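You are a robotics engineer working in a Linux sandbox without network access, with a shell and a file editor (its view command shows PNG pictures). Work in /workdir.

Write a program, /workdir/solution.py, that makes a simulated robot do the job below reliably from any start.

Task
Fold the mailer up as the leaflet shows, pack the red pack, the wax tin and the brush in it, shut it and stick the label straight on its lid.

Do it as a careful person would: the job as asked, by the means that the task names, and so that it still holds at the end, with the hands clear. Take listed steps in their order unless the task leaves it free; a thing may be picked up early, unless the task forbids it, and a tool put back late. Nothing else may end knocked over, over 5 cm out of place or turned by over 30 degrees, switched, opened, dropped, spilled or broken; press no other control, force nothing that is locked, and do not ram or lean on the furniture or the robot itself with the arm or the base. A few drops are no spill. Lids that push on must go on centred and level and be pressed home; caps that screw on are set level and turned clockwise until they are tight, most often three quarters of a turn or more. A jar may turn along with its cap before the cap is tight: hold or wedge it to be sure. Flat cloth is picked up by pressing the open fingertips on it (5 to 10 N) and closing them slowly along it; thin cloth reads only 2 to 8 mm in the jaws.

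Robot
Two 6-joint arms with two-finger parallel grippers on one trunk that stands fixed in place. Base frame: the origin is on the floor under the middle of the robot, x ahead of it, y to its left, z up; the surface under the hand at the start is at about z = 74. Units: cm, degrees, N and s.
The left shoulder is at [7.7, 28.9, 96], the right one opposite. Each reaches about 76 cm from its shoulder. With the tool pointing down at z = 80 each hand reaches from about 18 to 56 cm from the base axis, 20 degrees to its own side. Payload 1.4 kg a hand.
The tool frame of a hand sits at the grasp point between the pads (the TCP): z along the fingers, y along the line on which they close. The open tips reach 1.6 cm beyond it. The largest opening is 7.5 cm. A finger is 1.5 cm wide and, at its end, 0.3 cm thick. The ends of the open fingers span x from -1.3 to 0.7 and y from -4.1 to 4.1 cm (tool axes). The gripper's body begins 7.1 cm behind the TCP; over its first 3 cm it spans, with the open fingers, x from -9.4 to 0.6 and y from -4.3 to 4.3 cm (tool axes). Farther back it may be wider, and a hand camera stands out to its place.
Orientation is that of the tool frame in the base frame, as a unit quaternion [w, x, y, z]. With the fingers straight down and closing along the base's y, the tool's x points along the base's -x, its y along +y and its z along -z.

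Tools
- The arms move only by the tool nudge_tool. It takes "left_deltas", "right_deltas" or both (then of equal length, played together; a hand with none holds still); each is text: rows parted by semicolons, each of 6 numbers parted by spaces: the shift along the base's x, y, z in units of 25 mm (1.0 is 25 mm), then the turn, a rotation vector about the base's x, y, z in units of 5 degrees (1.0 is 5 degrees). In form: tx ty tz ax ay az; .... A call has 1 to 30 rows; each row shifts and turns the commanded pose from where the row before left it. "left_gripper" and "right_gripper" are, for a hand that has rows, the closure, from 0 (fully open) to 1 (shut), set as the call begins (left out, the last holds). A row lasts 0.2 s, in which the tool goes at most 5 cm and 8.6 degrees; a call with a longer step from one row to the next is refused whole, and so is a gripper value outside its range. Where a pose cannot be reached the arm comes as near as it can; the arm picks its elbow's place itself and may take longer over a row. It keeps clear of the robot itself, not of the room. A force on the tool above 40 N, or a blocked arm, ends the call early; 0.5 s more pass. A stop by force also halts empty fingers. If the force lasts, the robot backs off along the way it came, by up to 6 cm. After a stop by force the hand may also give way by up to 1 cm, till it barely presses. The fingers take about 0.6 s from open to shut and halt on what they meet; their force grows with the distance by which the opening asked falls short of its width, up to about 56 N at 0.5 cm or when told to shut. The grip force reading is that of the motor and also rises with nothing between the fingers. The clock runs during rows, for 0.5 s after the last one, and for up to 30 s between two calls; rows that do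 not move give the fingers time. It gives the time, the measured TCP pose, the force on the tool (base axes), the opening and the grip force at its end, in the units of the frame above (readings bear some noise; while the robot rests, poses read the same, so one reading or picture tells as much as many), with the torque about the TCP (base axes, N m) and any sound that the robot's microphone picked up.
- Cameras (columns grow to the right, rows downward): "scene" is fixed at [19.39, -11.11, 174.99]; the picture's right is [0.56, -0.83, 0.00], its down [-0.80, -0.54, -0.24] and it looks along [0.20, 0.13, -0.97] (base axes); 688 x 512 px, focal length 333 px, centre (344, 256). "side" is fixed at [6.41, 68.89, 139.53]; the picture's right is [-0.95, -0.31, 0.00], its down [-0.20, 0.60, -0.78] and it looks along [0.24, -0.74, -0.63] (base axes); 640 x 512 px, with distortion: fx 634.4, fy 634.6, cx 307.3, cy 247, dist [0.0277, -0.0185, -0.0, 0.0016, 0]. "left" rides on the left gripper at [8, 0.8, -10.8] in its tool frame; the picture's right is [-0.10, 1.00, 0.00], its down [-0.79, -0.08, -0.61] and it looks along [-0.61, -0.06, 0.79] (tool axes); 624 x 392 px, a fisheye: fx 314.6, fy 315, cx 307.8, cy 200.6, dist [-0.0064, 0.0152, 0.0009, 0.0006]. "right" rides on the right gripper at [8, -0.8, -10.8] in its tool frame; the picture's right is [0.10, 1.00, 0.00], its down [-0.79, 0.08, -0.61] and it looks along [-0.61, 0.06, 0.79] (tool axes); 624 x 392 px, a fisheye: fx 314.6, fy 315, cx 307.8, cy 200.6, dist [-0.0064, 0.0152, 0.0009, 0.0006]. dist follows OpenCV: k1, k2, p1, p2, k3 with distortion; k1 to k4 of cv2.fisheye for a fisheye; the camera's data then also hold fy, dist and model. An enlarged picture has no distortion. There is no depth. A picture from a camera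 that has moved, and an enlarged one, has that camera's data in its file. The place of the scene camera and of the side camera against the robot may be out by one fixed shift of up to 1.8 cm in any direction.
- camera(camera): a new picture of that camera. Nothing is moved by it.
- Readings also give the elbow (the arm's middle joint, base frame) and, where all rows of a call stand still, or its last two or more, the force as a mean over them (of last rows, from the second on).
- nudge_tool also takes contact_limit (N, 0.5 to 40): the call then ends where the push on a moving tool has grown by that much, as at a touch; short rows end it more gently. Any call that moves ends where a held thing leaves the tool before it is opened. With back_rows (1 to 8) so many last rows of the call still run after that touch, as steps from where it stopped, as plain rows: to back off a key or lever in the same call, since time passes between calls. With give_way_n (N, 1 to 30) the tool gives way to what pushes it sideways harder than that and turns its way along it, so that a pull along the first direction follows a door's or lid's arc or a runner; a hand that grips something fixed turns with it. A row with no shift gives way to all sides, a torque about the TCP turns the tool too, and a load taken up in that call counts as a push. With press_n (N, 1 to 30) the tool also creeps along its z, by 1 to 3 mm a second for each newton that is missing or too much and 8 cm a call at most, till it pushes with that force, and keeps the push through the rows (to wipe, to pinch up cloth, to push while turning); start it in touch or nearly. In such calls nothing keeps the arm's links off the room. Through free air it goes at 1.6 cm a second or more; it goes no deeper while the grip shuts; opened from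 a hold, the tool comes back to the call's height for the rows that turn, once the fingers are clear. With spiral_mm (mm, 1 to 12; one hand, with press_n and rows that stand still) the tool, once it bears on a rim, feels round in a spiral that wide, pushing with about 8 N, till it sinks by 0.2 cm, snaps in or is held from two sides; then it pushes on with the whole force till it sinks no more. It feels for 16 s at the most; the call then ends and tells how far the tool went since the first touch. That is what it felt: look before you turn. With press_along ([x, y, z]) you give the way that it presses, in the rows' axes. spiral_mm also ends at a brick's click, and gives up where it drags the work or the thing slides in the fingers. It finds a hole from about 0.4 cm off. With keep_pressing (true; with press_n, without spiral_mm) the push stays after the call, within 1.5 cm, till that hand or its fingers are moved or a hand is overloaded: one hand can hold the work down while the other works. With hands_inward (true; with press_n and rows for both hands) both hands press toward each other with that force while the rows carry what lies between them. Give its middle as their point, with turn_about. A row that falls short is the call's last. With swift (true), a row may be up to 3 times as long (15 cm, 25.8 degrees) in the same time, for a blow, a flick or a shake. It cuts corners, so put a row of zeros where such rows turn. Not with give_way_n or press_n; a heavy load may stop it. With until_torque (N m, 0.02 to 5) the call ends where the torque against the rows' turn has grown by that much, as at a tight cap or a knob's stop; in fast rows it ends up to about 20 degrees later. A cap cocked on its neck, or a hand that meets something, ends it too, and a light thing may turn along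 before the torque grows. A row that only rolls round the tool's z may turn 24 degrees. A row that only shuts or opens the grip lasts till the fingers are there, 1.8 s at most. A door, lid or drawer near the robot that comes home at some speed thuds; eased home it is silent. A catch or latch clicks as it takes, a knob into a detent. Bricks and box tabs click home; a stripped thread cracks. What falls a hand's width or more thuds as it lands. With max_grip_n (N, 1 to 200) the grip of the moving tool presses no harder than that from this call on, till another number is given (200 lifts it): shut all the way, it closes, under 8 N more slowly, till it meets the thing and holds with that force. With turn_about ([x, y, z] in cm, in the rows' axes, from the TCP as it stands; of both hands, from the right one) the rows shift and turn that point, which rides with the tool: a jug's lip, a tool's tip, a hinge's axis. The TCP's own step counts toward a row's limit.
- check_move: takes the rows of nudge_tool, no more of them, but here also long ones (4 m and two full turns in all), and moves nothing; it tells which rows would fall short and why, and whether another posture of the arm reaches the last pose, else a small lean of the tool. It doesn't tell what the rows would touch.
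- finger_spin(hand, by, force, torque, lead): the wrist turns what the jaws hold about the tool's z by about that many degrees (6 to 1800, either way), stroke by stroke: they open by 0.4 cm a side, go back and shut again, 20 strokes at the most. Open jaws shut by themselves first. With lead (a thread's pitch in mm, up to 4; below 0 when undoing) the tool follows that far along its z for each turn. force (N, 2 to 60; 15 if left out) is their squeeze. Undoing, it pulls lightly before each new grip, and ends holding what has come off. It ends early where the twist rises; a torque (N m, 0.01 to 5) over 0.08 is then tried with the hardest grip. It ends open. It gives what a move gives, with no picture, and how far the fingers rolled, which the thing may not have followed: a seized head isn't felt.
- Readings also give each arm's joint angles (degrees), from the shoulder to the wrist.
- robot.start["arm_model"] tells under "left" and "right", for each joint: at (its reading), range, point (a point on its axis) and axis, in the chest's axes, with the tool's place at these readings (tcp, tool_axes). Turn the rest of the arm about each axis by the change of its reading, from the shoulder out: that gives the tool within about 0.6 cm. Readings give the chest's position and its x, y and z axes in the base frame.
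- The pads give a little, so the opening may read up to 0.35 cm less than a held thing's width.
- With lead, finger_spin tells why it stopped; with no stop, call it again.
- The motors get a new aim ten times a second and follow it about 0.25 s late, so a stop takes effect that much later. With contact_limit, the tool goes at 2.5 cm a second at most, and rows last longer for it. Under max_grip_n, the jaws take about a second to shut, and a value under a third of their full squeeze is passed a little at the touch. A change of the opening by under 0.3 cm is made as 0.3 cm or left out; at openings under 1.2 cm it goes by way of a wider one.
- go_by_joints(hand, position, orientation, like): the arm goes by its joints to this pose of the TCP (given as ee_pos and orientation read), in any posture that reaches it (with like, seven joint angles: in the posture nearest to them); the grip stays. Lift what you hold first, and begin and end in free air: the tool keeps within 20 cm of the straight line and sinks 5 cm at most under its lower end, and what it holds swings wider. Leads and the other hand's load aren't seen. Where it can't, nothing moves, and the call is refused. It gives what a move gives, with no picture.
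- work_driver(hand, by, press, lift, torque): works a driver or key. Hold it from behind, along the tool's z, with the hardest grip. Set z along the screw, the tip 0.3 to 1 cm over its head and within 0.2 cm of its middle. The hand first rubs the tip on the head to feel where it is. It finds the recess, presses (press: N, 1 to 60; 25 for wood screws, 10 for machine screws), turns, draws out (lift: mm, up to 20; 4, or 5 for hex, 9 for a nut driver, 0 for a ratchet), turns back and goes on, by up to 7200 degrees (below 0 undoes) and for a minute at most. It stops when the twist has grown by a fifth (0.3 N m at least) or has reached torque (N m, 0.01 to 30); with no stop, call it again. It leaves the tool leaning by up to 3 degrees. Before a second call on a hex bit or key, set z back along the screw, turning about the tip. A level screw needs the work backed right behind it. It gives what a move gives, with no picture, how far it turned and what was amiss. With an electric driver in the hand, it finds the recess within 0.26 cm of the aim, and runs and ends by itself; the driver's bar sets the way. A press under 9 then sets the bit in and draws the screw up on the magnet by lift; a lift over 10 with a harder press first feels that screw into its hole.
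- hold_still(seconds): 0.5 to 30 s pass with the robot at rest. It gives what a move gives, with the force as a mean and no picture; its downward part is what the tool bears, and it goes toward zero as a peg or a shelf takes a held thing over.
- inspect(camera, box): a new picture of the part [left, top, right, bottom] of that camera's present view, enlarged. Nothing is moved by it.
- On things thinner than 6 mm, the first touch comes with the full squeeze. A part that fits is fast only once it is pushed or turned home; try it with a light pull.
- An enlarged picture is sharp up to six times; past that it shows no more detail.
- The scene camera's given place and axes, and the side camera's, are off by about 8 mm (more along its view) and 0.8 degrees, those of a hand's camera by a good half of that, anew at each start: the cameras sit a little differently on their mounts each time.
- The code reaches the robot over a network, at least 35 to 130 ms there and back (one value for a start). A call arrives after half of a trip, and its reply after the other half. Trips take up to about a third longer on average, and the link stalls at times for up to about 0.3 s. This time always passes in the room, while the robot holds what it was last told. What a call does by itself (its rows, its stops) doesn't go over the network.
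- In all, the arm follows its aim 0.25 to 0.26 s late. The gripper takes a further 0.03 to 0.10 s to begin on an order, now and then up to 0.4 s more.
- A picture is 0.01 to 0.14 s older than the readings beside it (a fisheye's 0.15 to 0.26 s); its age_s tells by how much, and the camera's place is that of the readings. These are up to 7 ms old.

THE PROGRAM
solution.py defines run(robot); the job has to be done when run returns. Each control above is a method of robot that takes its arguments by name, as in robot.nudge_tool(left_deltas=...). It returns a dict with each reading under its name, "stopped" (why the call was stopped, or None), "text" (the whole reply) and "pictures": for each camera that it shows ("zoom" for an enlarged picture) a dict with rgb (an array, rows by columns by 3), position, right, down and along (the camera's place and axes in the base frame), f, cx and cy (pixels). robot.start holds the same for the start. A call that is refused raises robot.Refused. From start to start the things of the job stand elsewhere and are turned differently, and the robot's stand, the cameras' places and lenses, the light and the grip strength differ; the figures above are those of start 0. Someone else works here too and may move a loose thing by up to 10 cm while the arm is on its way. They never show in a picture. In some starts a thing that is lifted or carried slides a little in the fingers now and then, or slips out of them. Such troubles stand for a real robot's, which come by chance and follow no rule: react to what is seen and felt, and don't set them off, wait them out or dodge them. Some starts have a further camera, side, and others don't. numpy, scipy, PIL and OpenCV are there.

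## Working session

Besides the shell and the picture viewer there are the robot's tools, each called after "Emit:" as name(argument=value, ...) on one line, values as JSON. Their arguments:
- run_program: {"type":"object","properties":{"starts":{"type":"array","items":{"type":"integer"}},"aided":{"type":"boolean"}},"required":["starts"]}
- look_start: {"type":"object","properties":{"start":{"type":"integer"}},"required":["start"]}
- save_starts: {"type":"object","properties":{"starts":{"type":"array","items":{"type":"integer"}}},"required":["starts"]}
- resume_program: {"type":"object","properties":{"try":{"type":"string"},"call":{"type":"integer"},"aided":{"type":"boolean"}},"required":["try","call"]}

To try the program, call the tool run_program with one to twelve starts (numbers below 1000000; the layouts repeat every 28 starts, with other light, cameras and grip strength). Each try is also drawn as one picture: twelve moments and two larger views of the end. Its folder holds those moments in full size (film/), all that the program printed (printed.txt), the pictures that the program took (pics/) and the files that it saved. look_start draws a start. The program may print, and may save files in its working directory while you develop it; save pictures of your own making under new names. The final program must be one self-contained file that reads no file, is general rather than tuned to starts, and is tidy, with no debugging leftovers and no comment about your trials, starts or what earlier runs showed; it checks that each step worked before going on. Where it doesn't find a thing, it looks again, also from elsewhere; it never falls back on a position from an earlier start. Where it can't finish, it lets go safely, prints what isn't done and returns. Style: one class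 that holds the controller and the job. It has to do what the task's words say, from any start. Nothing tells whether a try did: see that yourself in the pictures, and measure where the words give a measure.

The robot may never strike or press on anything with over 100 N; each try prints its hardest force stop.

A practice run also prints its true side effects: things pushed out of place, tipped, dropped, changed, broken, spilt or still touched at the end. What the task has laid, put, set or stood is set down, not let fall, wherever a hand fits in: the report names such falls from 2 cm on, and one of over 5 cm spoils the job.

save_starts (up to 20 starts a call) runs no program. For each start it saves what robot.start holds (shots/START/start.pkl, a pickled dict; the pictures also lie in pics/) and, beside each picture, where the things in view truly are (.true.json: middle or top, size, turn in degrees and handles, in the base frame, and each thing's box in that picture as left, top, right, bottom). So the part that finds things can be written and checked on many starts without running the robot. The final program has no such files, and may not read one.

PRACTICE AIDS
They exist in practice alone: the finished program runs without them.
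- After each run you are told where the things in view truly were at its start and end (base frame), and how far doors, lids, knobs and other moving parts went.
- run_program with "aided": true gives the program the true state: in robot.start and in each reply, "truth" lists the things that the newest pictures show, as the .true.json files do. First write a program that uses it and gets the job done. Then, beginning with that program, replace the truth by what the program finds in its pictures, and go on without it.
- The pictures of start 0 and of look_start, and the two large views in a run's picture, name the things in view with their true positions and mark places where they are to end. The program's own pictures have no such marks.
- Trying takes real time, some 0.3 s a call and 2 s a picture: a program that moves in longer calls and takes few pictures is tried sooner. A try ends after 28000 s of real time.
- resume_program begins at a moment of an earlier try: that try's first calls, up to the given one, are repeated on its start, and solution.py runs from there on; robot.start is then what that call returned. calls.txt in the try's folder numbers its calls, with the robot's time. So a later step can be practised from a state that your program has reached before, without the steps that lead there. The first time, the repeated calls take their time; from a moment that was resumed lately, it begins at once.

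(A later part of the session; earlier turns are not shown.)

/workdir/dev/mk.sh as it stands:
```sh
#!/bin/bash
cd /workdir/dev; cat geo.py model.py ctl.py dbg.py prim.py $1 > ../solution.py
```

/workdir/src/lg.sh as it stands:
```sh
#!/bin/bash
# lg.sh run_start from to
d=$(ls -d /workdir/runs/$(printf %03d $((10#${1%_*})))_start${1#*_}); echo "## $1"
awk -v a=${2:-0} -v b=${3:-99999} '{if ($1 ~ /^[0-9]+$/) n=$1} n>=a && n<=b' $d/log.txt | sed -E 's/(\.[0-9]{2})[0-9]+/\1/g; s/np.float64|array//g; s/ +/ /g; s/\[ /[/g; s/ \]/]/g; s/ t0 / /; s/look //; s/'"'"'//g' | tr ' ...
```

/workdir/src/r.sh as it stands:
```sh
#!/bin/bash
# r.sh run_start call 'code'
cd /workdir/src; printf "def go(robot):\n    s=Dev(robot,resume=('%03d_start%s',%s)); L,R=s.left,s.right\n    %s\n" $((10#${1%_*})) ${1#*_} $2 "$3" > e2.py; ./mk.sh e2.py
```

```bash
cd /workdir/src && ./lg.sh 107_3
```

```text
## 107_3
478 0 0.21 0.88 [82.7, 80.6, 90.3, 62.6, 117.1] t 0 [1.4 9. 1.4] [-1.7 -9.8 2.8]|481 pitched 0.21 0.88 [84.6, 80.6, 90.3, 62.4, 117.3] t 3 [1.2 9.1 1.6] [-1.8 -9.7 3.]|484 press 0.21 0.91 [84.6, 80.6, 90.3, 62.7, 117.0] t 3 [1.2 9.1 1.6] [-2. -9.8 1.9]|487 light 0.28 0.91 [84.5, 80.6, 90.3, 62.8, 116.9] t 3 [1.3 9.1 1.6] [-2. -9.8 1.8]|491 open 1.47 0.88 [84.5, 80.6, 90.3, 62.6, 117.1] t 0 [3.5 8.6 3.7] [-2.1 -9.9 1.3]|494 press 1.47 0.91 [84.5, 80.6, 90.3, 63.4, 116.3] t 0 [3.5 8.6 3.8] [-2.5 -10.2 0.2]|497 R6 1.47 0.91 [84.5, 80.6, 90.2, 63.6, 116.1] t 0 [3.5 8.6 3.8] [-2.4 -10.1 0.2]|500 R3 1.47 0.91 [84.5, 80.6, 90.2, 63.7, 116.1] t 0 [3.5 8.6 3.8] [-2.4 -10.1 0.2]|504 R1.3 1.47 1.33 [84.5, 80.6, 90.1, 60.5, 115.6] t 0 [3.5 8.6 3.8] [-2. -10.1 0.6]|507 R2 1.47 1.82 [84.5, 80.6, 89.7, 57.6, 111.4] t 0 [3.5 8.6 3.8] [-2. -10.1 0.6]|
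```

```bash
cd /workdir; wc -l src/*.py; cat src/mk.sh; cat src/fold.py
```

```text
    21 src/const.py
   287 src/ctl.py
    25 src/dry.py
     4 src/e.py
     9 src/e1.py
     3 src/e2.py
    12 src/e3.py
     8 src/ed.py
   213 src/finish.py
   413 src/fold.py
   188 src/geo.py
    79 src/harness.py
    20 src/lib.py
   156 src/model.py
   114 src/plan.py
   149 src/see.py
   295 src/sight.py
    15 src/t10.py
     4 src/t2.py
    13 src/t3.py
    18 src/t4.py
    14 src/t5.py
    27 src/t6.py
     8 src/t7.py
    20 src/t8.py
    20 src/t9.py
    11 src/v1.py
     7 src/v2.py
  2153 total
#!/bin/bash
cd /workdir/src; cat geo.py model.py sight.py const.py ctl.py see.py plan.py fold.py finish.py harness.py ${1:-e.py} > ../solution.py; python3 -m py_compile ../solution.py

    # Moves on the mailer, all in its own frame

    def insist(self, what, step, done, tries=4):
        """Repeat a step till its check holds."""
        for _ in range(tries):
            if done():
                return
            try:
                step()
            except Trouble:
                self.withdraw()
                self.look()
        if not done():
            raise Trouble(what)

    def let_go(self, arm, width=3.5, back=0.0, up=0.0):
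        self.go(arm, self.where(arm), rest=0)
        self.jaws(arm, width)
        self.go(arm, pose(up * UP) @ self.aimed(arm) @ pose(-back * UP))

    def withdraw(self):
        for move in (lambda arm: self.let_go(arm, max(3.0, arm.width + 1), 2, 4), self.stand_by):
            for arm in self.arms.values():
                try:
                    move(arm)
                except Trouble:
                    self.take(self.robot.nudge_tool(**{arm.name + "_deltas": ";".join(["0 %.1f 0.6 0 0 0" % (0.2 * arm.side)] * 3)}))
                    arm.command, arm.aim = read_pose(self.reply, arm.name), arm.angles.copy()

    def stand_by(self, arm):
        """Put a hand beside the mailer, where its camera overlooks it."""
        self.travel(arm, pose((max(self.box[0, 3], 34), self.box[1, 3] + 20 * arm.side, TABLE + 19), lean(arm, 80, 15)))

    def overlook(self, *names):
        for arm in self.arms.values():
            self.stand_by(arm)
        self.look(*names)

    def slide(self, place):
        """Slide the blank, or the shut mailer, to a place under the fingertips of both hands."""
        flat, angles = [(0.5, 14.5, 0.4)], (60, 22, 8)
        if self.folds["lid"] > 60:
            flat, angles = [(0, 8.5, LID + 0.1)], (20, 18, 8)
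        elif max(self.folds.values()) < 20:
            flat += [(9, 12.5, 0.4), (18, 12, 0.4)]
        points = {name: min((vec(u, arm.side * v, z) for u, v, z in flat), key=lambda point: abs(carry(self.box, point)[0] - 34))
                  for name, arm in self.arms.items()}

        def spots(height=0):
            return {name: self.at(points[name] + height * UP, lean(arm, *angles), (0.3, 0, 1.55)) for name, arm in self.arms.items()}

        for name, goal in spots(2.5 + self.folds["base"] / 9).items():
            self.travel(self.arms[name], goal, 0, max_grip_n=200)
        self.move(spots(), 3, dict.fromkeys(HANDS, -10 * UP))
        start = place_of(self.box)
        place = place + np.clip(place - start, (-1.3, -1.3, 0), (0, 1.3, 0))
        for stage in np.linspace(start, place, int(np.abs(place - start) @ vec(0.2, 0.2, 0.05)) + 2)[1:]:
            self.box = on_table(*stage)
            self.urge(spots(), 8, (1, 1, 0), 2)
        self.urge(spots(), 8, (1, 1, 0), 3)
        self.log('slid', place)
        self.move({name: pose(0.6 * UP) @ self.where(arm) for name, arm in self.arms.items()}, 3, rest=0)
        self.move(spots(9))
        self.look()

    def pin(self, arm, u, v, force, angles=(90, 20), width=0):
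        """Hold the blank down under the fingertips."""
        spot = self.at((u, arm.side * v, 0.5), lean(arm, *angles))
        self.travel(arm, pose(UP * (1.5 + (5.65 - u) * max(0, self.folds["base"]) / 45)) @ spot, width, max_grip_n=200)
        self.go(arm, spot, 3, force)

    def nip(self, arm, name, along, rotation):
        """Lift a flat flap off the table: pinch it between its edge and its hinge, and tip the hand inward."""
        panel = PANELS[name]
        width, inward = panel.length + 1.25, -np.sign(rotation[:, 1] @ panel.out)
        inner, outer = vec(0.5, inward * width / 2, 1.6), vec(0.5, -inward * width / 2, 1.6)

        def spot(distance, z, tilt, tip=inner):
            return self.at(beside(panel, along, distance, z), turn(-panel.axis * tilt) @ rotation, tip)

        def felt(tip):
            point = carry(inverse(self.box) @ self.where(arm), tip)
            return (point - panel.point) @ panel.out, point[2]

        wanted = aim = next(self.nip_places[name])
        self.travel(arm, spot(panel.length + 1, 3, 8, outer), width, max_grip_n=200)
        self.go(arm, spot(panel.length + 1, 0.8, 8, outer), within=0.25)
        self.go(arm, spot(panel.length + 1, -0.2, 8, outer), 3, 5)
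        table = felt(outer)[1]
        for _ in range(4):
            self.go(arm, spot(aim, table + 0.9, -1), 3)
            self.go(arm, spot(aim, table + 0.2, -1), 3, 6)
            landed, card = felt(inner)
            self.log('touch', aim, landed, card - table)
            if abs(landed - wanted) < 0.22:
                break
            aim += 0.8 * (wanted - landed)
        self.go(arm, spot(aim, card - 0.1, np.degrees((card - table) / width)), 3, 20)
        self.log('nip', name, felt(inner)[0])
        self.go(arm, self.aimed(arm), press=20, grip=panel.length - 0.25, max_grip_n=8, rest=5)
        pivot = carry(self.aimed(arm), (0.5, inward * arm.width / 2, 1.6))
        self.go(arm, [about(pivot, self.box[:3, :3] @ panel.axis * tilt) @ self.aimed(arm) for tilt in np.linspace(6, 39, 6)], press=12, rest=0)
        self.jaws(arm, 7.5)
        self.rise(arm, 2)
        self.go(arm, spot(aim, 8, 0))

    def sweep_ear(self, arm):
        """With the blank held down, get a fingertip under a raised back ear and lay it right over."""
        name, other = arm.name + " back ear", self.other(arm)
        panel = PANELS[name]

        def spot(x, z, roll):
            return self.at(beside(panel, (8.5, 0), x, z + 0.3 + roll / 250), lean(arm, 0, 25, roll))

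        rising = [(panel.length - 0.7, 0.5)] + [panel.length * cos_sin(angle) - (0.8, 0.5) for angle in (20, 35, 50, 65, 78)]
        rising = rising[min(3, int(max(0, self.folds[name] - 20) / 15)):]
        laying = [spot(*(3.65 * cos_sin(angle) + (0, 0.5)), 5) for angle in np.linspace(110, 174, 5)]
        self.travel(arm, spot(rising[0][0] + 1.9, 4, 30), 0, max_grip_n=200)
        self.pin(other, 2.5, 8, 16, (50, 26, 8))
        self.go(arm, spot(rising[0][0] + 1.9, rising[0][1] - 0.1, 30), within=0.2)
        self.go(arm, [spot(*point, 30) for point in rising] + [spot(-0.6, 3.65, 18)] + laying, 5)
        self.go(arm, laying[-1], press=2 + 5 * (self.folds[name] > 60), rest=3)
        self.go(arm, laying[::-1] + [spot(2.5, 4, 5), spot(3, 9, 5)])
        self.rise(other, 9)

    def fold_back_ear(self, arm):
        name = arm.name + " back ear"

        def step():
            self.arrange("back ears")
            if self.folds[name] < 6:
                self.stand_by(self.other(arm))
                self.nip(arm, name, (8, 0), lean(arm, 0, 10))
            else:
                self.sweep_ear(arm)
            self.look(name)

        self.insist("the %s is not folded" % name, step, lambda: self.folds[name] > 82, 8)

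    def reach_of(self, arm, spot, tilts):
        """The last of the tilts at which the arm still reaches `spot(tilt)` with some to spare."""
        angles, last = arm.aim, tilts[0]
        for tilt in tilts:
            angles, miss = solve(arm, spot(tilt + 3), angles)
            if miss > 0.1 or angles[2] > max(152, arm.aim[2]) or clearance(arm.side, spot(tilt), 1, CHEST) < 2:
                break
            last = tilt
        return last

    def sweep_front(self, arm):
        """Hook one finger under the raised front wall and stand it up; with the other finger on the base, lay it right over."""
        other, panel = self.other(arm), PANELS["front wall"]

        def spot(x, z, tilt, finger=3.75):
            return self.at(beside(panel, (0, 3 * arm.side), x, z + CARD), turn((0, tilt, 0)) @ lean(arm, 90, 28), (0.5, -arm.side * finger, 1.6))

        rising = [(4.9, 0.05, -25), (3.6, 2, -25), (2.3, 3.2, -20), (0.8, 3.9, -10), (-0.5, 4.2, 0)]
        rising = rising[int(np.clip((self.folds["front wall"] - 15) / 20, 0, 3)):]
        x, z, tilt = rising[0]
        self.travel(arm, spot(x + 2.2, z + 3, tilt), 7.5, max_grip_n=200)
        self.pin(other, 2.7, 8, 22, (90, 34), 4.2)
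        self.go(arm, spot(x + 2.2, z, tilt), within=0.2)
        self.go(arm, [spot(*point) for point in rising], 5, (2, 0, 0), rest=0)
        self.urge({arm.name: spot(*rising[-1])}, 7, (1, 1, 0), 3)
        top = self.reach_of(arm, lambda tilt: spot(-7.3, 0, tilt, -3.75), range(22, 35, 3))
        self.urge({arm.name: spot(-7.3, 0.8, top, -3.75)}, 7, (1, 1, 0), 3)
        self.go(arm, spot(-7.3, -0.1, top, -3.75), 3, (3, 0, -24))
        landed = carry(inverse(self.box) @ self.where(arm), (0.5, arm.side * 3.75, 1.6))[0] + 5.65
        self.peek('stood %.1f %d' % (landed, top))
        if landed < 6.4:
            raise Trouble("the front wall did not give way")
        self.go(arm, spot(-landed, -0.1, top, -3), 2, (5, 0, -24), 6, max_grip_n=25)
        self.rise(other, 9)
        for width in (5, landed - 3.6):
            self.go(arm, spot(-landed, -0.1, top - 2, -width / 2), 2, (5, 0, -24), width, rest=4)
        self.go(arm, spot(-landed, -0.1, 22, -3.75), 4, 10, 7.5)
        self.go(arm, [spot(0.5, 4, 20), spot(2, 4.5, 0), spot(2, 9, 0)], 6)

    def front_spot(self, arm, z, tilt):
        return self.box @ about(PANELS["front wall"].point, (0, tilt, 0)) @ tip_at((-5.65, arm.side * 5.2, z), lean(arm, 90, 35))

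    def held(self, arm, least, most):
        self.log('held', arm.name, arm.width)
        if not least < arm.width < most:
            raise Trouble("the %s hand does not hold what it should" % arm.name)

    def fold_front_wall(self):
        def step():
            self.prepare_front()
            arm = self.right if self.box[1, 3] > -2 else self.left
            self.stand_by(self.other(arm))
            if self.folds["front wall"] < 8:
                self.nip(arm, "front wall", (0, 6.5 * arm.side), lean(arm, 90, 18))
            else:
                self.sweep_front(arm)
            self.look("front wall")

        self.insist("the front wall is not folded", step, lambda: self.folds["front wall"] > 73, 10)

    def fold_front_ear(self, arm):
        """While the other hand holds the front wall, wrap its ear around with one finger and pinch the fold."""
        name, other = arm.name + " front ear", self.other(arm)

        def spot(u, v, z=2.6):
            return self.at((u, arm.side * v, z), lean(arm, 90, 40), (-1, arm.side * 2.3, 1.55))

        def step():
            self.prepare_front()
            self.travel(arm, spot(-8.5, 11.8, 10), 4.6, max_grip_n=200)
            self.travel(other, self.front_spot(other, 9, -6), 4, max_grip_n=200, within=0.25)
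            self.go(other, self.front_spot(other, 3.2, -6))
            self.jaws(other, 0, 30)
            self.held(other, 0.1, 0.7)
            self.go(other, self.aimed(other), press=3)
            self.go(arm, spot(-8.5, 11.8), within=0.3)
            self.go(arm, [spot(-5, 11.8), spot(-3.2, 11.2), spot(-2.7, 9.5), spot(-3, 7.8), spot(-3.3, 6.9)], 5)
            self.jaws(arm, 0, 20)
            self.held(arm, 0.38, 1.6)
            self.folds[name] = 95
            self.jaws(arm, 4.6)
            self.go(arm, [spot(-2.9, 9), spot(-2.9, 11.2), spot(-2.9, 11.2, 10)], 8)
            self.go(other, self.front_spot(other, 3.2, 5), 4, (1, 0, -5))
            self.let_go(other, up=8)
            self.look("front wall")

        self.insist("the %s is not folded" % name, step, lambda: self.folds[name] > 82)

    def ear_spot(self, arm, wall, ear, level):
        """The pose of a hand on a back ear at these angles; it points straight down where the wall stands at `level`."""
        name = arm.name + " back ear"
        upright = panel_frame(name, {"back wall": level, name: 90})
        grasp = inverse(self.box @ upright) @ self.at(carry(upright, (8.4, arm.side * 11.9, 0.15)), lean(arm))
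        return self.box @ panel_frame(name, {"back wall": wall, name: ear}) @ grasp

    def take_ear(self, arm, pitch):
        """Take a back ear as a handle, at this pitch or the least that can be reached; gives the `level` of the hold."""
        for level in self.folds["back wall"] - pitch - np.arange(0, 40, 3):
            spot = self.ear_spot(arm, self.folds["back wall"], np.clip(self.folds[arm.name + " back ear"], 80, 94), level)
            angles = self.postures(arm, pose(4 * UP) @ spot, 0.1)
            if angles is not None and angles[2] > 35:
                break
        self.travel(arm, pose(4 * UP) @ spot, 4, max_grip_n=200, within=0.25)
        self.go(arm, spot, 6)
        self.jaws(arm, 0)
        self.log('level', level)
        self.held(arm, 0.1, 0.7)
        return level

    def turn_back(self, arm, angle, level, press=4):
        self.go(arm, [self.ear_spot(arm, stage, 88, level) for stage in np.linspace(self.folds["back wall"], angle, 8)[1:]], 4, press)
        self.folds["back wall"] = angle - 3

    def crease_back(self, arm):
        """While the other hand pins the blank, turn the back wall up by its ear as far as this arm can, and ease it back."""
        level = self.take_ear(arm, -26)
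        top = self.reach_of(arm, lambda angle: self.ear_spot(arm, angle, 88, level), np.linspace(level + 10, min(92, level + 56), 16))
        self.turn_back(arm, top, level)
        self.peek('top')
        self.turn_back(arm, 0.6 * top, level)
        self.let_go(arm, 3.5, 2, 4)
        self.stand_by(arm)
        self.look()

    def wall_spot(self, arm, u, z, pitch):
        return self.at((u, arm.side * 9.4, z), lean(arm, 0, pitch))

    def square_up(self, arm):
        """Stand the back wall up, and end with this hand pinching the two ears on its side together."""
        other = self.other(arm)
        self.stand_by(other)
        self.pin(arm, -2.5, 14.5, 8)
        self.look()
        for _ in range(3):
            if self.folds["back wall"] < 32:
                self.crease_back(other)
        self.turn_back(other, 95, self.take_ear(other, self.folds["back wall"] - 48), 9)
        self.rise(arm, 9)
        self.look()
        self.travel(arm, self.wall_spot(arm, -1.5, 9, 38), 3.5, max_grip_n=200, within=0.25)
        self.go(arm, self.wall_spot(arm, 0.6, 2.2, 38), 6, within=0.2)
        self.jaws(arm, 0, 6)
        self.peek('light')
        self.urge({arm.name: self.wall_spot(arm, 0.7, 1.0, 38)}, 14)
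        self.peek('seated')
        self.jaws(arm, 0)
        self.held(arm, 0.1, 0.7)
        self.go(arm, self.aimed(arm), press=8)
        self.let_go(other, 3.5, 5, 2)
        self.stand_by(other)
        self.look("front wall")

    def side_spot(self, arm, v, z, roll, pitch=30, u=0.0, width=0.0):
        return self.at((u, arm.side * v, z), lean(arm, 0, pitch, roll), (0.3, arm.side * width / 2, 1.55))

    def curl_side(self, arm):
        """The other hand tilts the mailer by its far side; this one scoops the flat side up and curls it over the ears."""
        other, spot = self.other(arm), partial(self.side_spot, arm)
        hold = self.aimed(other)
        self.travel(arm, spot(24.5, 4, 42, 10), 0, max_grip_n=200)
        self.go(arm, spot(24.5, 1.2, 42, 10), within=0.25)
        self.go(other, self.box @ about(vec(0, other.side * 10, 0), (9 * arm.side, 0, 0)) @ inverse(self.box) @ hold, 3)
        self.go(arm, [spot(20.5, 1.4, 42, 10), spot(20.3, 3.5, 42, 10)], 5)
        self.go(other, hold, press=8)
        self.go(arm, [spot(18, 7.3, 42, 12), spot(14.5, 9.9, 38, 25), spot(10, 11.6, 35), spot(7, 10.8, 25), spot(5, 8.5, 18)], 5)
        for v, z in ((4.4, 6.6), (4.4, 5.3), (4.9, 4.2), (5.6, 3.3)):
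            self.urge({arm.name: spot(v, z, 18)})
        self.peek('curled')
        self.go(arm, [spot(4.9, 4.5, 18), spot(5, 8, 18), spot(9, 10.5, 25), spot(17, 10.5, 30, 20), spot(21, 9, 35, 16)], 6)
        self.set_side(arm, 50, 40, 41)

    def clamp_side(self, arm):
        """Close the jaws over a curled side, and draw its inner wall down so that its tabs enter the base."""
        def jaw(v, z, roll, width=5.0):
            return self.side_spot(arm, v, z, roll, 16, -2.3, max(width, 1))

        self.go(arm, jaw(21, 7, 35), grip=5)
        self.go(arm, jaw(17, 4, 35), within=0.25)
        self.go(arm, [jaw(13.5, 4.2, 35), jaw(11.2, 5, 30), jaw(9.9, 4.6, 20)], 5)
        for width, z in ((4.7, 4.2), (3.9, 3.3), (2.9, 2.8), (2, 2.6), (0, 2.6)):
            self.urge({arm.name: jaw(10, z, 0, width)}, grip={arm.name: width}, max_grip_n=14)
        for roll in (8, 0):
            self.go(arm, jaw(10, 2.7, roll, 0), 3, grip=0, max_grip_n=25, rest=4)
        self.jaws(arm, 0, 12)
        self.peek('rolled')
        self.held(arm, 0.6, 1.5)
        for z in (2.2, 1.7, 1.2):
            if not self.clicked:
                self.urge({arm.name: jaw(10, z, 0, 0)}, 24)
        self.peek('pressed')
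        self.set_side(arm, 90, 81, 99)

    def set_side(self, arm, *angles):
        self.folds.update(zip((arm.name + " outer wall", arm.name + " wall top", arm.name + " inner wall"), angles))

    def fold_side(self, arm):
        """While the other hand holds the far side, roll this side over its ears till its tabs are home."""
        name, self.clicked = arm.name + " outer wall", False
        for _ in range(2):
            with suppress(Trouble):
                self.curl_side(arm)
                self.clamp_side(arm)
            self.let_go(arm, 4, up=8)
            self.stand_by(arm)
            self.look(name)
            for force in (14, 22):
                if self.folds[name] > 80 and not self.clicked:
                    self.press_ridge(arm, force)
                    self.look(name)
            if self.folds[name] > 80:
                self.let_go(self.other(arm), 3.5, 3, 5)
                self.stand_by(self.other(arm))
                return self.look(name)
            self.set_side(arm, self.folds[name], 40, 60)
        raise Trouble("the %s side is not locked" % arm.name)

    def press_ridge(self, arm, force):
        self.travel(arm, self.at((-1.4, arm.side * 9.3, 9), lean(arm, 90, 8)), 2.5, max_grip_n=200)
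        self.go(arm, pose(-1.5 * UP) @ self.aimed(arm), within=0.2)
        self.go(arm, pose(-0.8 * UP) @ self.aimed(arm), 3, force)
        self.rise(arm, 4)
        self.stand_by(arm)

    def take_side(self, stage):
        """Take the finished right side, draw the mailer to its place for a stage and hold it down there."""
        arm, place = self.right, self.make_room(stage)
        self.travel(arm, self.wall_spot(arm, -1, 9, 30), 4, max_grip_n=200, within=0.25)
        self.go(arm, self.wall_spot(arm, 0, 2.6, 30), 6)
        self.jaws(arm, 0)
        self.held(arm, 0.5, 1.5)
        grasp, stages = inverse(self.box) @ self.aimed(arm), np.linspace(place_of(self.box), place, 5)
        self.box = on_table(*place)
        self.go(arm, [on_table(*stage) @ grasp for stage in stages], 5, 1)
        self.go(arm, self.aimed(arm), press=8)
        self.look()

    def prepare_front(self):
        """Bring the front wall into reach; if the leaflet leaves no room for that, crease the back wall so that the lid stands up."""
        for _ in range(3):
            wall, cramped = self.folds["back wall"], self.choose_place("front")[0] > 4
            if self.folds["base"] < 8 and (wall > 31 or wall < 5 and not cramped):
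                break
            self.arrange("back wall")
            arm = self.right if self.box[1, 3] > 0 else self.left
            self.stand_by(arm)
            self.pin(self.other(arm), 0, 14.5, 6, (80, 20))
            self.look()
            self.crease_back(arm)
            self.rise(self.other(arm), 9)
        self.arrange("front")

    def arrange(self, stage):
        for _ in range(3):
            place = self.make_room(stage)
            if np.allclose(place, place_of(self.box)):
                break
            self.slide(place)

    def fold_up(self):
        for arm in self.arms.values():
            self.fold_back_ear(arm)
        self.fold_front_wall()
        for arm in self.arms.values():
            self.fold_front_ear(arm)
        self.arrange("right side")
        self.square_up(self.left)
        self.fold_side(self.right)
        self.take_side("left side")
        self.fold_side(self.left)
        if not np.allclose(self.make_room("lid"), place_of(self.box)):
            self.take_side("lid")
            self.let_go(self.right, 3.5, 3, 5)
            self.overlook()
```

```bash
cd /workdir; cat src/ctl.py src/const.py src/harness.py; cat r.sh lg.sh
```

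```text
class Trouble(Exception):
    """A step did not work out."""


class MailerJob:
    """Drives both arms; folds, packs, shuts and labels the mailer."""

    def __init__(self, robot):
        self.robot = robot
        self.reply = robot.start
        self.arms = {name: make_arm(robot.start, name) for name in HANDS}
        self.left, self.right = self.arms.values()
        for arm in self.arms.values():
            arm.command = read_pose(robot.start, arm.name)
            arm.trim = np.zeros(6)
            arm.push = np.zeros(3)
            arm.mount = inverse(arm.command) @ camera_pose(robot.start["pictures"][arm.name])
            arm.tips = None
            arm.adrift = False
        self.scene_error = np.eye(4)
        self.cameras = HANDS
        self.box = None
        self.folds = dict.fromkeys(PANELS, 0.0)
        self.things = {}
        self.bare = None
        self.clicked = False
        self.nip_places = {name: cycle((-0.75, -1.0, -0.5)) for name in PANELS}
        self.take(robot.start)

    # Motion

    def take(self, reply):
        self.reply = reply
        self.clicked |= "click" in reply.get("text", "")
        for arm in self.arms.values():
            angles = np.array(reply[arm.name + "_joint angles"])[JOINTS]
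            tool, places, axes = chain(arm, angles)
            slope = np.c_[np.radians(np.cross(axes, tool[:3, 3] - places)), axes].T
            miss = difference(read_pose(reply, arm.name), tool)
            arm.angles = angles + np.clip(np.linalg.lstsq(slope, miss, rcond=1e-3)[0], -0.06, 0.06)
            arm.width = reply[arm.name + "_gripper_width"]
        return reply

    def where(self, arm):
        return true_pose(arm, arm.angles, arm.way)

    def aimed(self, arm):
        return true_pose(arm, arm.aim, 0.0)

    def order(self, arm, aim, push):
        """The pose to command so that the arm comes to rest at `aim` and pushes with `push`."""
        tool, places, axes = chain(arm, aim)
        friction = FRICTION * vec(1, 0.3 + 0.07 * weight_torques(arm, aim)[1], 1, 1, 1, 1)
        lead = DROOP + arm.trim + arm.way * (friction + PLAY)
        angles = aim + lead + np.cross(axes, tool[:3, 3] - places) @ push / 100 / GAIN
        return chain(arm, np.clip(angles, arm.limits[:, 0] - 0.5, arm.limits[:, 1] + 0.5))[0]

    def send(self, orders, rest=2, **options):
        """Play lists of commanded poses, one list for each hand named."""
        arms = [self.arms[name] for name in orders]
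        ahead = list(zip(*(poses + poses[-1:] * rest for poses in orders.values())))
        while ahead:
            rows, done, last = [], [], [arm.command for arm in arms]
            for index, poses in enumerate(ahead):
                steps = np.array([difference(*pair) for pair in zip(poses, last)])
                parts = int(max(1, np.ceil(np.linalg.norm(steps.reshape(-1, 2, 3), axis=2) / vec(4.9, 8.4)).max()))
                if len(rows) + parts > 30:
                    break
                rows, done, last = rows + [steps / parts / np.repeat([2.5, 5], 3)] * parts, done + [index] * parts, poses
            text = {arm.name + "_deltas": ";".join(" ".join("%.5f" % x for x in row[i]) for row in rows) for i, arm in enumerate(arms)}
            reply = self.take(self.robot.nudge_tool(**text, **options))
            short = [key + " " + str(reply[key]) for key in reply if "out of reach" in key]
            if short: self.log('SHORT', short[0][-90:])
            for arm in arms:
                arm.adrift |= bool(short)
            short = [text for text in short for cm, degrees in re.findall(r"by ([\d.]+) cm and ([\d.]+) deg", text)
                     if float(cm) > 1 or float(degrees) > 5]
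            for arm, commanded in zip(arms, last):
                arm.command = read_pose(reply, arm.name) if reply["stopped"] or short else commanded
            if "left the tool" in (reply["stopped"] or ""):
                row = re.search(r"row (\d+)", reply["stopped"])
                ahead = ahead[done[int(row[1]) - 1 if row else -1]:]
            elif reply["stopped"] or short:
                for arm in arms:
                    arm.aim, arm.push, arm.trim = arm.angles.copy(), np.zeros(3), np.zeros(6)
                raise Trouble(reply["stopped"] or short[0])
            else:
                ahead = ahead[done[-1] + 1:]

    def move(self, paths, speed=8.0, push=None, grip=None, within=None, **options):
        """Lead the real tools through lists of poses, all hands in step."""
        paths = {name: [self.aimed(self.arms[name])] + (list(p) if isinstance(p, list) else [p]) for name, p in paths.items()}
        tracks = {name: [] for name in paths}
        stages = max(map(len, paths.values())) - 1
        ramp = max(np.linalg.norm((push or {}).get(name, 0) - self.arms[name].push) for name in paths) / 2.0
        for k in range(stages):
            legs = {name: (p[min(k, len(p) - 1)], p[min(k + 1, len(p) - 1)]) for name, p in paths.items()}
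            gaps = {name: difference(b, a) for name, (a, b) in legs.items()}
            count = int(max(1, ramp / stages, *(np.ceil(max(np.linalg.norm(g[:3]) / (0.2 * speed), np.linalg.norm(g[3:]) / min(7.5, 1.2 * speed)))
                                 for g in gaps.values())))
            for name in paths:
                tracks[name] += [shifted(legs[name][0], gaps[name] * (i + 1) / count) for i in range(count)]
        aims = {}
        for name, track in tracks.items():
            aims[name] = [self.arms[name].aim]
            for goal in track:
                aim, miss = solve(self.arms[name], goal, aims[name][-1])
                if miss > 0.5:
                    raise Trouble("the %s arm cannot reach %s %s" % (name, goal[:3, 3].round(), aim.round()))
                aims[name].append(aim)
        self.play(aims, push, grip, within, **options)

    def play(self, aims, push=None, grip=None, within=None, **options):
        """Lead the arms through lists of joint angles."""
        orders = {}
        for name in aims:
            arm = self.arms[name]
            pushes = np.linspace(arm.push, (push or {}).get(name, np.zeros(3)), len(aims[name]))
            orders[name] = []
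            for aim, arm.push in zip(aims[name][1:], pushes[1:]):
                way = np.clip(arm.way + (aim - arm.aim) / 0.1, -1, 1)
                arm.trim *= np.exp(-np.abs(aim - arm.aim) / 8 - np.abs(way - arm.way))
                arm.aim, arm.way = aim, way
                orders[name].append(self.order(arm, aim, arm.push))
        options.update({name + "_gripper": float(np.clip(1 - width / 7.5, 0, 1)) for name, width in (grip or {}).items()})
        self.send(orders, **options)
        if within:
            self.settle(list(aims), within)

    def settle(self, names, within):
        """In free air, correct the commands till the tools rest where they should."""
        for _ in range(3):
            orders = {}
            for name in names:
                arm = self.arms[name]
                if np.linalg.norm(difference(self.aimed(arm), self.where(arm))[:3]) > within:
                    miss = arm.aim + PLAY * arm.way - arm.angles
                    off = np.abs(miss) > vec(0.15, 0.2, 0.2, 0.35, 0.4, 0.8)
                    same = miss * arm.way > 0
                    arm.trim = np.where(off, np.where(same, arm.trim + 0.8 * miss, -0.1 * np.sign(miss)), arm.trim)
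                    arm.way = np.where(off, np.sign(miss), arm.way)
                    orders[name] = [self.order(arm, arm.aim, arm.push)]
            if not orders:
                break
            self.send(orders)

    def guide(self, arm, path, most=8.0, step=1.2, force=None, **options):
        """Lead a hand along a path against a resistance, pushing up to `most` newtons where it falls behind."""
        path, track = [self.aimed(arm)] + list(path), []
        for a, b in zip(path, path[1:]):
            gap = difference(b, a)
            count = int(max(np.linalg.norm(gap[:3]) / step, np.linalg.norm(gap[3:]) / 8)) + 1
            track += [(shifted(a, gap * (i + 1) / count), unit(gap[:3])) for i in range(count)]
        force = np.linalg.norm(arm.push) if force is None else force
        for index, (goal, heading) in enumerate(track + track[-1:] * 3):
            self.move({arm.name: goal}, speed=4, push={arm.name: force * heading}, **{"rest": 0, **options})
            behind = (goal - self.where(arm))[:3, 3] @ heading
            if index >= len(track) - 1 and (behind < 0.35 or force >= most):
                break
            force = np.clip(force + np.clip(1.8 * behind, -4, 2.5), 0, most)
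        return behind

    def urge(self, goals, most=16, axes=(0, 0, 1), rounds=6, **options):
        """Bring hands to poses against a resistance along the given axes, pushing harder where they fall short."""
        push = {name: self.arms[name].push for name in goals}
        for _ in range(rounds):
            self.move(goals, 4, push, **options)
            misses = {name: (goal - self.where(self.arms[name]))[:3, 3] * axes for name, goal in goals.items()}
            push = {name: np.clip(push[name] + np.clip(2.6 * miss, -3, 3), -most, (most, most, 0)) for name, miss in misses.items()}
            if all(np.linalg.norm(push[name] - self.arms[name].push) < 0.9 for name in goals):
                break

    def postures(self, arm, goal, slack=0.4):
        """Joint angles that reach the goal, or None."""
        wrist = carry(goal, (-4.4, 0, -16.6)) - arm.points[0]
        seed = vec(np.degrees(np.arctan2(wrist[1], wrist[0])), 25, 100, 45, 90, 0)
        halfway = shifted(goal, difference(true_pose(arm, seed, 0.0), goal) / 2)
        angles, miss = solve(arm, goal, solve(arm, halfway, seed)[0])
        return angles if miss < slack else None

    def route(self, arm, goal, width, extra):
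        """Joint angles along a way to the goal that keeps clear of everything known."""
        end = self.postures(arm, goal)
        if end is None:
            raise Trouble("the %s arm cannot reach %s" % (arm.name, goal[:3, 3].round()))
        obstacles = self.obstacles(arm)
        wide = max(arm.width, width or 0)
        nodes = [arm.aim, end]
        ends = [(self.aimed(arm), room(arm, arm.aim, wide, obstacles)), (goal, room(arm, end, wide, obstacles))]

        def marks(angles):
            return carry(chain(arm, angles)[0], [(0, 0, 0), (10, 0, -12), (-9, 0, -8)])

        def free(a, b):
            count = int(max(np.abs(b - a) @ vec(0.7, 0.5, 0.5, 0.4, 0.3, 0.2) / 2.0, 2))
            for share in np.random.default_rng(0).permutation(np.arange(1, count + 1) / count):
                angles = a + (b - a) * share
                due = min(gap - 0.25 + 0.15 * np.linalg.norm(marks(angles) - marks(node), axis=1).min() for node, (_, gap) in zip(nodes, ends))
                if room(arm, angles, wide, obstacles) < min(2.0 + extra, due):
                    return False
            return True

        known, rng = {}, np.random.default_rng(1)
        for attempt in range(6):
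            for node, (frame, _) in zip(nodes[:2], ends):
                steps = [np.r_[UP * rise - back * frame[:3, 2], 0, 0, 0] for rise, back in ((6, 0), (14, 0), (24, 0), (0, 7), (8, 8))]
                if attempt > 1:
                    steps = rng.normal((-2, 6 * arm.side, 12, 0, -10, 0), (7, 10, 8, 15, 15, 25), (8, 6))
                nodes += [solve(arm, shifted(frame, step), node)[0] for step in steps if attempt]
            flat = np.array([marks(node).ravel() for node in nodes])
            cost = cdist(flat, flat) + 0.1 * cdist(nodes, nodes) + 5
            while True:
                for (i, j), passable in known.items():
                    cost[i, j] = cost[j, i] = cost[i, j] * passable
                before = dijkstra(cost, indices=1, return_predecessors=True)[1]
                if before[0] < 0:
                    break
                route = [0]
                while route[-1] != 1:
                    route.append(before[route[-1]])
                legs = list(zip(route, route[1:]))
                if all(known[leg] if leg in known else known.setdefault(leg, free(nodes[leg[0]], nodes[leg[1]])) for leg in legs):
                    aims = [arm.aim]
                    for i, j in legs:
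                        count = int(max(np.linalg.norm(marks(nodes[i]) - marks(nodes[j]), axis=1).max() / 2.6, np.abs(nodes[i] - nodes[j]).max() / 7)) + 1
                        aims += [*np.linspace(nodes[i], nodes[j], count + 1)[1:], nodes[j]]
                    return aims
        raise Trouble("no clear way for the %s arm to %s" % (arm.name, goal[:3, 3].round()))

    def anchor(self, arm):
        """Name the commanded pose outright, as it is in doubt after a move that fell short."""
        command = self.order(arm, arm.aim, np.zeros(3))
        x, y, z, w = Rotation.from_matrix(command[:3, :3]).as_quat().tolist()
        with suppress(self.robot.Refused):
            self.take(self.robot.go_by_joints(hand=arm.name, position=command[:3, 3].tolist(), orientation=[w, x, y, z],
                                              like=list(self.reply[arm.name + "_joint angles"])))
            arm.command, arm.adrift = command, False

    def travel(self, arm, goal, grip=None, extra=0.0, **options):
        for attempt in range(3):
            if arm.adrift:
                self.anchor(arm)
            aims = self.route(arm, goal, grip, extra + attempt)
            try:
                return self.play({arm.name: aims}, grip=None if grip is None else {arm.name: grip}, **options)
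            except Trouble:
                if attempt == 2:
                    raise

    def obstacles(self, arm, but=None):
        other = self.other(arm)
        found = [balls(block((15.5, 13, 10, 7, 4), np.arange(-42, 42, 2), (80.2, 82.7, 85.2)), 2),
                 balls(block(6, (-30, 30), (88, 92, 96)), 7.5), arm_balls(other, other.angles), hand_balls(self.where(other))]
        if "label feeder" not in self.things:
            found.append(balls(block(np.arange(20, 60, 4), np.arange(-40, 56, 4), TABLE + 3), 4.7))
        if self.box is not None:
            found.append(balls(self.mailer_points(self.box), CARD / 2))
        return np.vstack(found + [balls(carry(frame, solid_points(name)), 0.3) for name, frame in self.things.items() if name != but])

    def other(self, arm):
        return self.left if arm is self.right else self.right

    def at(self, point, rotation, tip=TIP):
        return self.box @ tip_at(point, rotation, tip)

    def go(self, arm, path, speed=12, press=None, grip=None, **options):
        """Move one hand; `press` is a downward force, or a force in the mailer's frame."""
        push = None if press is None else {arm.name: -UP * press if np.isscalar(press) else self.box[:3, :3] @ press}
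        self.move({arm.name: path}, speed, push, None if grip is None else {arm.name: grip}, **options)

    def jaws(self, arm, width, force=200):
        """Set the opening; under a force limit the fingers are slow, so wait till they stand."""
        for rest in (4, 5, 4, 4):
            before = arm.width
            self.move({arm.name: self.aimed(arm)}, push={arm.name: arm.push}, grip={arm.name: width}, max_grip_n=force, rest=rest)
            if force == 200 or arm.width < width + 0.35 or before - arm.width < 0.9:
                break

    def rise(self, arm, height):
        if arm.push.any():
            self.go(arm, pose(0.7 * UP) @ self.where(arm), speed=3, rest=0)
        self.go(arm, pose(height * UP) @ self.aimed(arm))

    def park(self, arm):
        self.travel(arm, pose((32, 40 * arm.side, 97), lean(arm, 50, 5)), 7.5, max_grip_n=200)


# Where each hand looks at the blank from: ahead, outward and above its middle, then yaw, pitch and roll.
STUDY_POSES = ((0, 10, 20, 0, 0, 0), (0, 6, 15, 40, 5, 0), (2, 8, 15, 90, 5, 0), (8, 4, 13, 100, 15, 10),
               (0, 10, 13, 90, 30, 0), (-4, 14, 13, 90, 46, 0), (-4, 4, 12, 60, 25, -15), (-4, 0, 12, 20, 15, 15),
               (-1, 6, 12, 0, 30, 0), (-1, 16, 12, 0, 15, 38), (0, 8, 13, 0, 26, 22), (4, 10, 13, -20, 8, 10))
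# Where each hand looks over the table from: x, distance to its own side, yaw.
SURVEY_POSES = ((32, 42, 70), (46, 38, 0), (48, 22, 70), (34, 22, 70), (40, 8, 0))
# For each stage: the best place for the mailer, and the hardest hand poses as hands, u, v outward, z, yaw, pitch, roll.
STAGES = {
    "back ears": ((32, 0, 0), ((HANDS, 8.5, 15.9, 0.7, 0, 25, 30), (HANDS, 8, 10.5, 1, 0, 18, -36), (HANDS, 2.5, 8, 0.5, 50, 26, 8),
                               (HANDS, 8, 15.5, 0, 0, 10, 0))),
    "back wall": ((37, 1, 0), ((HANDS, 0, 14.5, 0.5, 80, 20, 0), (HANDS, 8.4, 9.5, 2.4, 0, -8, 0))),
    "front": ((39, 2, 0), ((HANDS, -10.8, 11.8, 2.6, 90, 40, 0), (HANDS, -5.6, 4, 4, 90, 35, 0), (HANDS, 3.2, 14.5, 1.5, 90, 20, 0))),
    "right side": ((40, 0, 0), ((HANDS, 8.4, 9.5, 2.4, 0, 8, 0), (HANDS, 5, 9.4, 3.7, 0, 52, 0), (["left"], -1.5, 9.4, 9, 0, 38, 0),
                                (["right"], 0, 24.5, 1.2, 0, 10, 42), (["right"], -2.3, 19, 7, 0, 16, 35))),
    "left side": ((39, -3, 0), ((["left"], 0, 24.5, 1.2, 0, 10, 42), (["left"], -2.3, 10, 2.6, 0, 18, 0), (["left"], -2.3, 19, 7, 0, 16, 35),
                                (["left"], 0, 4.4, 5, 0, 30, 18), (["right"], 0, 9.4, 4, 0, 30, 0))),
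    "lid": ((38, -4, 0), ((HANDS, 5.65, 4.5, 25, 90, 35, 0), (HANDS, 10, 12, 11.8, 90, 60, 0), (["right"], 12.5, 1, 4, 90, 35, 0))),
}
PITCHES = (-42, -33, -23, -12, -4, 5, 14, 23, 32, 42, 50)


import pickle, glob, time, traceback
np.set_printoptions(precision=2,suppress=True,linewidth=200)
TM={}
class Dev(MailerJob):
    def __init__(s,robot,resume=None):
        MailerJob.__init__(s,SimpleNamespace(start=pickle.load(open('/workdir/runs/%s/start.pkl'%resume[0],'rb'))) if resume else robot); s.n=0; s.truth={}; s.fresh={}; s.told={}; s.tbox=None; s.start0=None
        class W:
            start=robot.start
            def __getattr__(w,k):
                f=getattr(robot,k)
                if k=='Refused': return f
                def g(**a):
                    s.n+=1; t=time.time(); r=f(**a); TM[k]=round(TM.get(k,0)+time.time()-t,1); s.note(r)
                    for l in r['text'].split('\n'):
                        if 'heard' in l: s.log('SOUND',l[:80])
                    return r
                return g
        s.robot=W(); s.note(robot.start)
        if resume:
            d='/workdir/runs/'+resume[0]
            s.__dict__.update(pickle.load(open(d+'/state%d.pkl'%resume[1],'rb'))); s.left,s.right=s.arms.values(); s.take(robot.start); [a.__dict__.setdefault('adrift',True) for a in s.arms.values()]
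            W.start=pickle.load(open(d+'/start.pkl','rb'))
        pickle.dump(dict(W.start),open('start.pkl','wb'))
    def save(s):
        pickle.dump({k:v for k,v in s.__dict__.items() if k not in('robot','reply') and not callable(v)},open('state%d.pkl'%s.n,'wb'))
    def log(s,*a):
        with open('log.txt','a') as f: print(s.n,*a,file=f)
    def note(s,r):
        F={t['name']:t for t in r.get('truth') or []}; s.fresh.update(F); s.truth.update(F)
        if 'mailer' in F: s.tbox=on_table(*F['mailer']['centre'][:2],F['mailer']['yaw']+90)
        elif all('mailer %s wall top'%h in F for h in HANDS):
            a,c=[np.array(F['mailer %s wall top'%h]['centre']) for h in HANDS]; d=a-c
            if min(a[2],c[2])>80: s.tbox=on_table(*(a+c)[:2]/2,np.degrees(np.arctan2(-d[0],d[1])))
    def view(s,name,*a,**k):
        v=MailerJob.view(s,name,*a,**k)
        with open('views.pkl','ab') as f: pickle.dump(dict(n=s.n,name=name,picture={**v.picture,'rgb':cv2.imencode('.jpg',v.picture['rgb'][...,::-1],[1,95,cv2.IMWRITE_JPEG_SAMPLING_FACTOR,0x111111])[1]},camera=v.camera,seen=np.packbits(v.seen>0),box=s.box,folds=dict(s.folds),things=dict(s.things),tbox=s.tbox,truth=s.truth,fresh=s.fresh,asked=getattr(s,'asked',None),G=getattr(s,'G',None)),f)
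        return v
    def ts(s):
        F={n[7:]:t['now'] for n,t in s.truth.items() if 'now' in t}; m=s.fresh.get('mailer',{})
        return '%s t%s '%(place_of(s.G@s.tbox).round(1),m.get('tilt','?'))+' '.join(''.join(w[0] for w in n.split()).upper()+'=%.0f'%a for n,a in sorted(F.items()) if abs(a-s.told.get(n,0))>1.9 and not s.told.update({n:a}))
    def peek(s,tag):
        if not s.PEEK: return
        s.fresh={}
        for c in HANDS: s.view(c)
        s.log(tag,s.left.width,s.right.width,s.ts()); s.save()
    PEEK=True
    def fine(s,tag,h='right'):
        for c in HANDS: s.view(c)
        s.log(tag,s.left.width,s.right.width,[s.truth['mailer '+n]['now'] for n in ('front wall','back wall',h+' outer wall',h+' wall top',h+' inner wall')],'t',s.truth['mailer']['tilt'],*[carry(inverse(s.box)@s.where(a),TIP).round(1) for a in s.arms.values()]); s.save()
    def look(s,*names):
        s.fresh={}; s.asked=names
        try: fit=MailerJob.look(s,*names)
        finally: s.asked=None
        ab=lambda n:''.join(w[0] for w in n.split()).upper()
        if s.tbox is None: s.log('look',place_of(s.box).round(1),'s%.2f'%fit.share,*['%s=%.0f'%(ab(n),a) for n,a in s.folds.items() if abs(a-s.told.get(n,0))>3 and not s.told.update({n:a})])
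        else:
            T={n[7:]:t['now'] for n,t in s.fresh.items() if 'now' in t}; e=place_of(inverse(s.G@s.tbox)@s.box)
            s.log('look',s.ts(),*['ERR',e.round(1)]*bool(np.abs(e/(.45,.45,2.5)).max()>1),*['s%.2f'%fit.share]*bool(fit.share<.85),*['%s?%.0f/%.0f'%(ab(n),s.folds[n],a) for n,a in T.items() if abs(s.folds[n]-a)>(4 if n in names+('back wall',) else 15)])
        s.save()
    def insist(s,w,st,d,tries=4): return MailerJob.insist(s,w,st,d,min(tries,s.MAXT))
    MAXT=3
    def calibrate(s):
        MailerJob.calibrate(s); s.G=s.box@inverse(s.tbox) if s.tbox is not None else None
    def send(s,orders,*a,**k):
        try: return MailerJob.send(s,orders,*a,**k)
        except Trouble as e: s.log('STOP',s.left.angles[2].round(),s.right.angles[2].round(),[f.name for f in traceback.extract_stack()[-7:-2]]); raise
def _init(e,*a):
    Exception.__init__(e,*a)
    with open('log.txt','a') as f: print('  Trouble',str(e)[:100],traceback.extract_stack()[-3].name,file=f)
    TM['tr']=TM.get('tr',0)+1
    if TM['tr']>Dev.MAXTR: raise RuntimeError('too many troubles')
Dev.MAXTR=4
Trouble.__init__=_init
def run(robot):
    try: go(robot)
    except Exception as e: print('FAILED',repr(e)[:200],[(f.name,f.lineno) for f in traceback.extract_tb(e.__traceback__)[1:]])
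    print(TM,round(time.process_time()))cat: r.sh: No such file or directory
cat: lg.sh: No such file or directory
```

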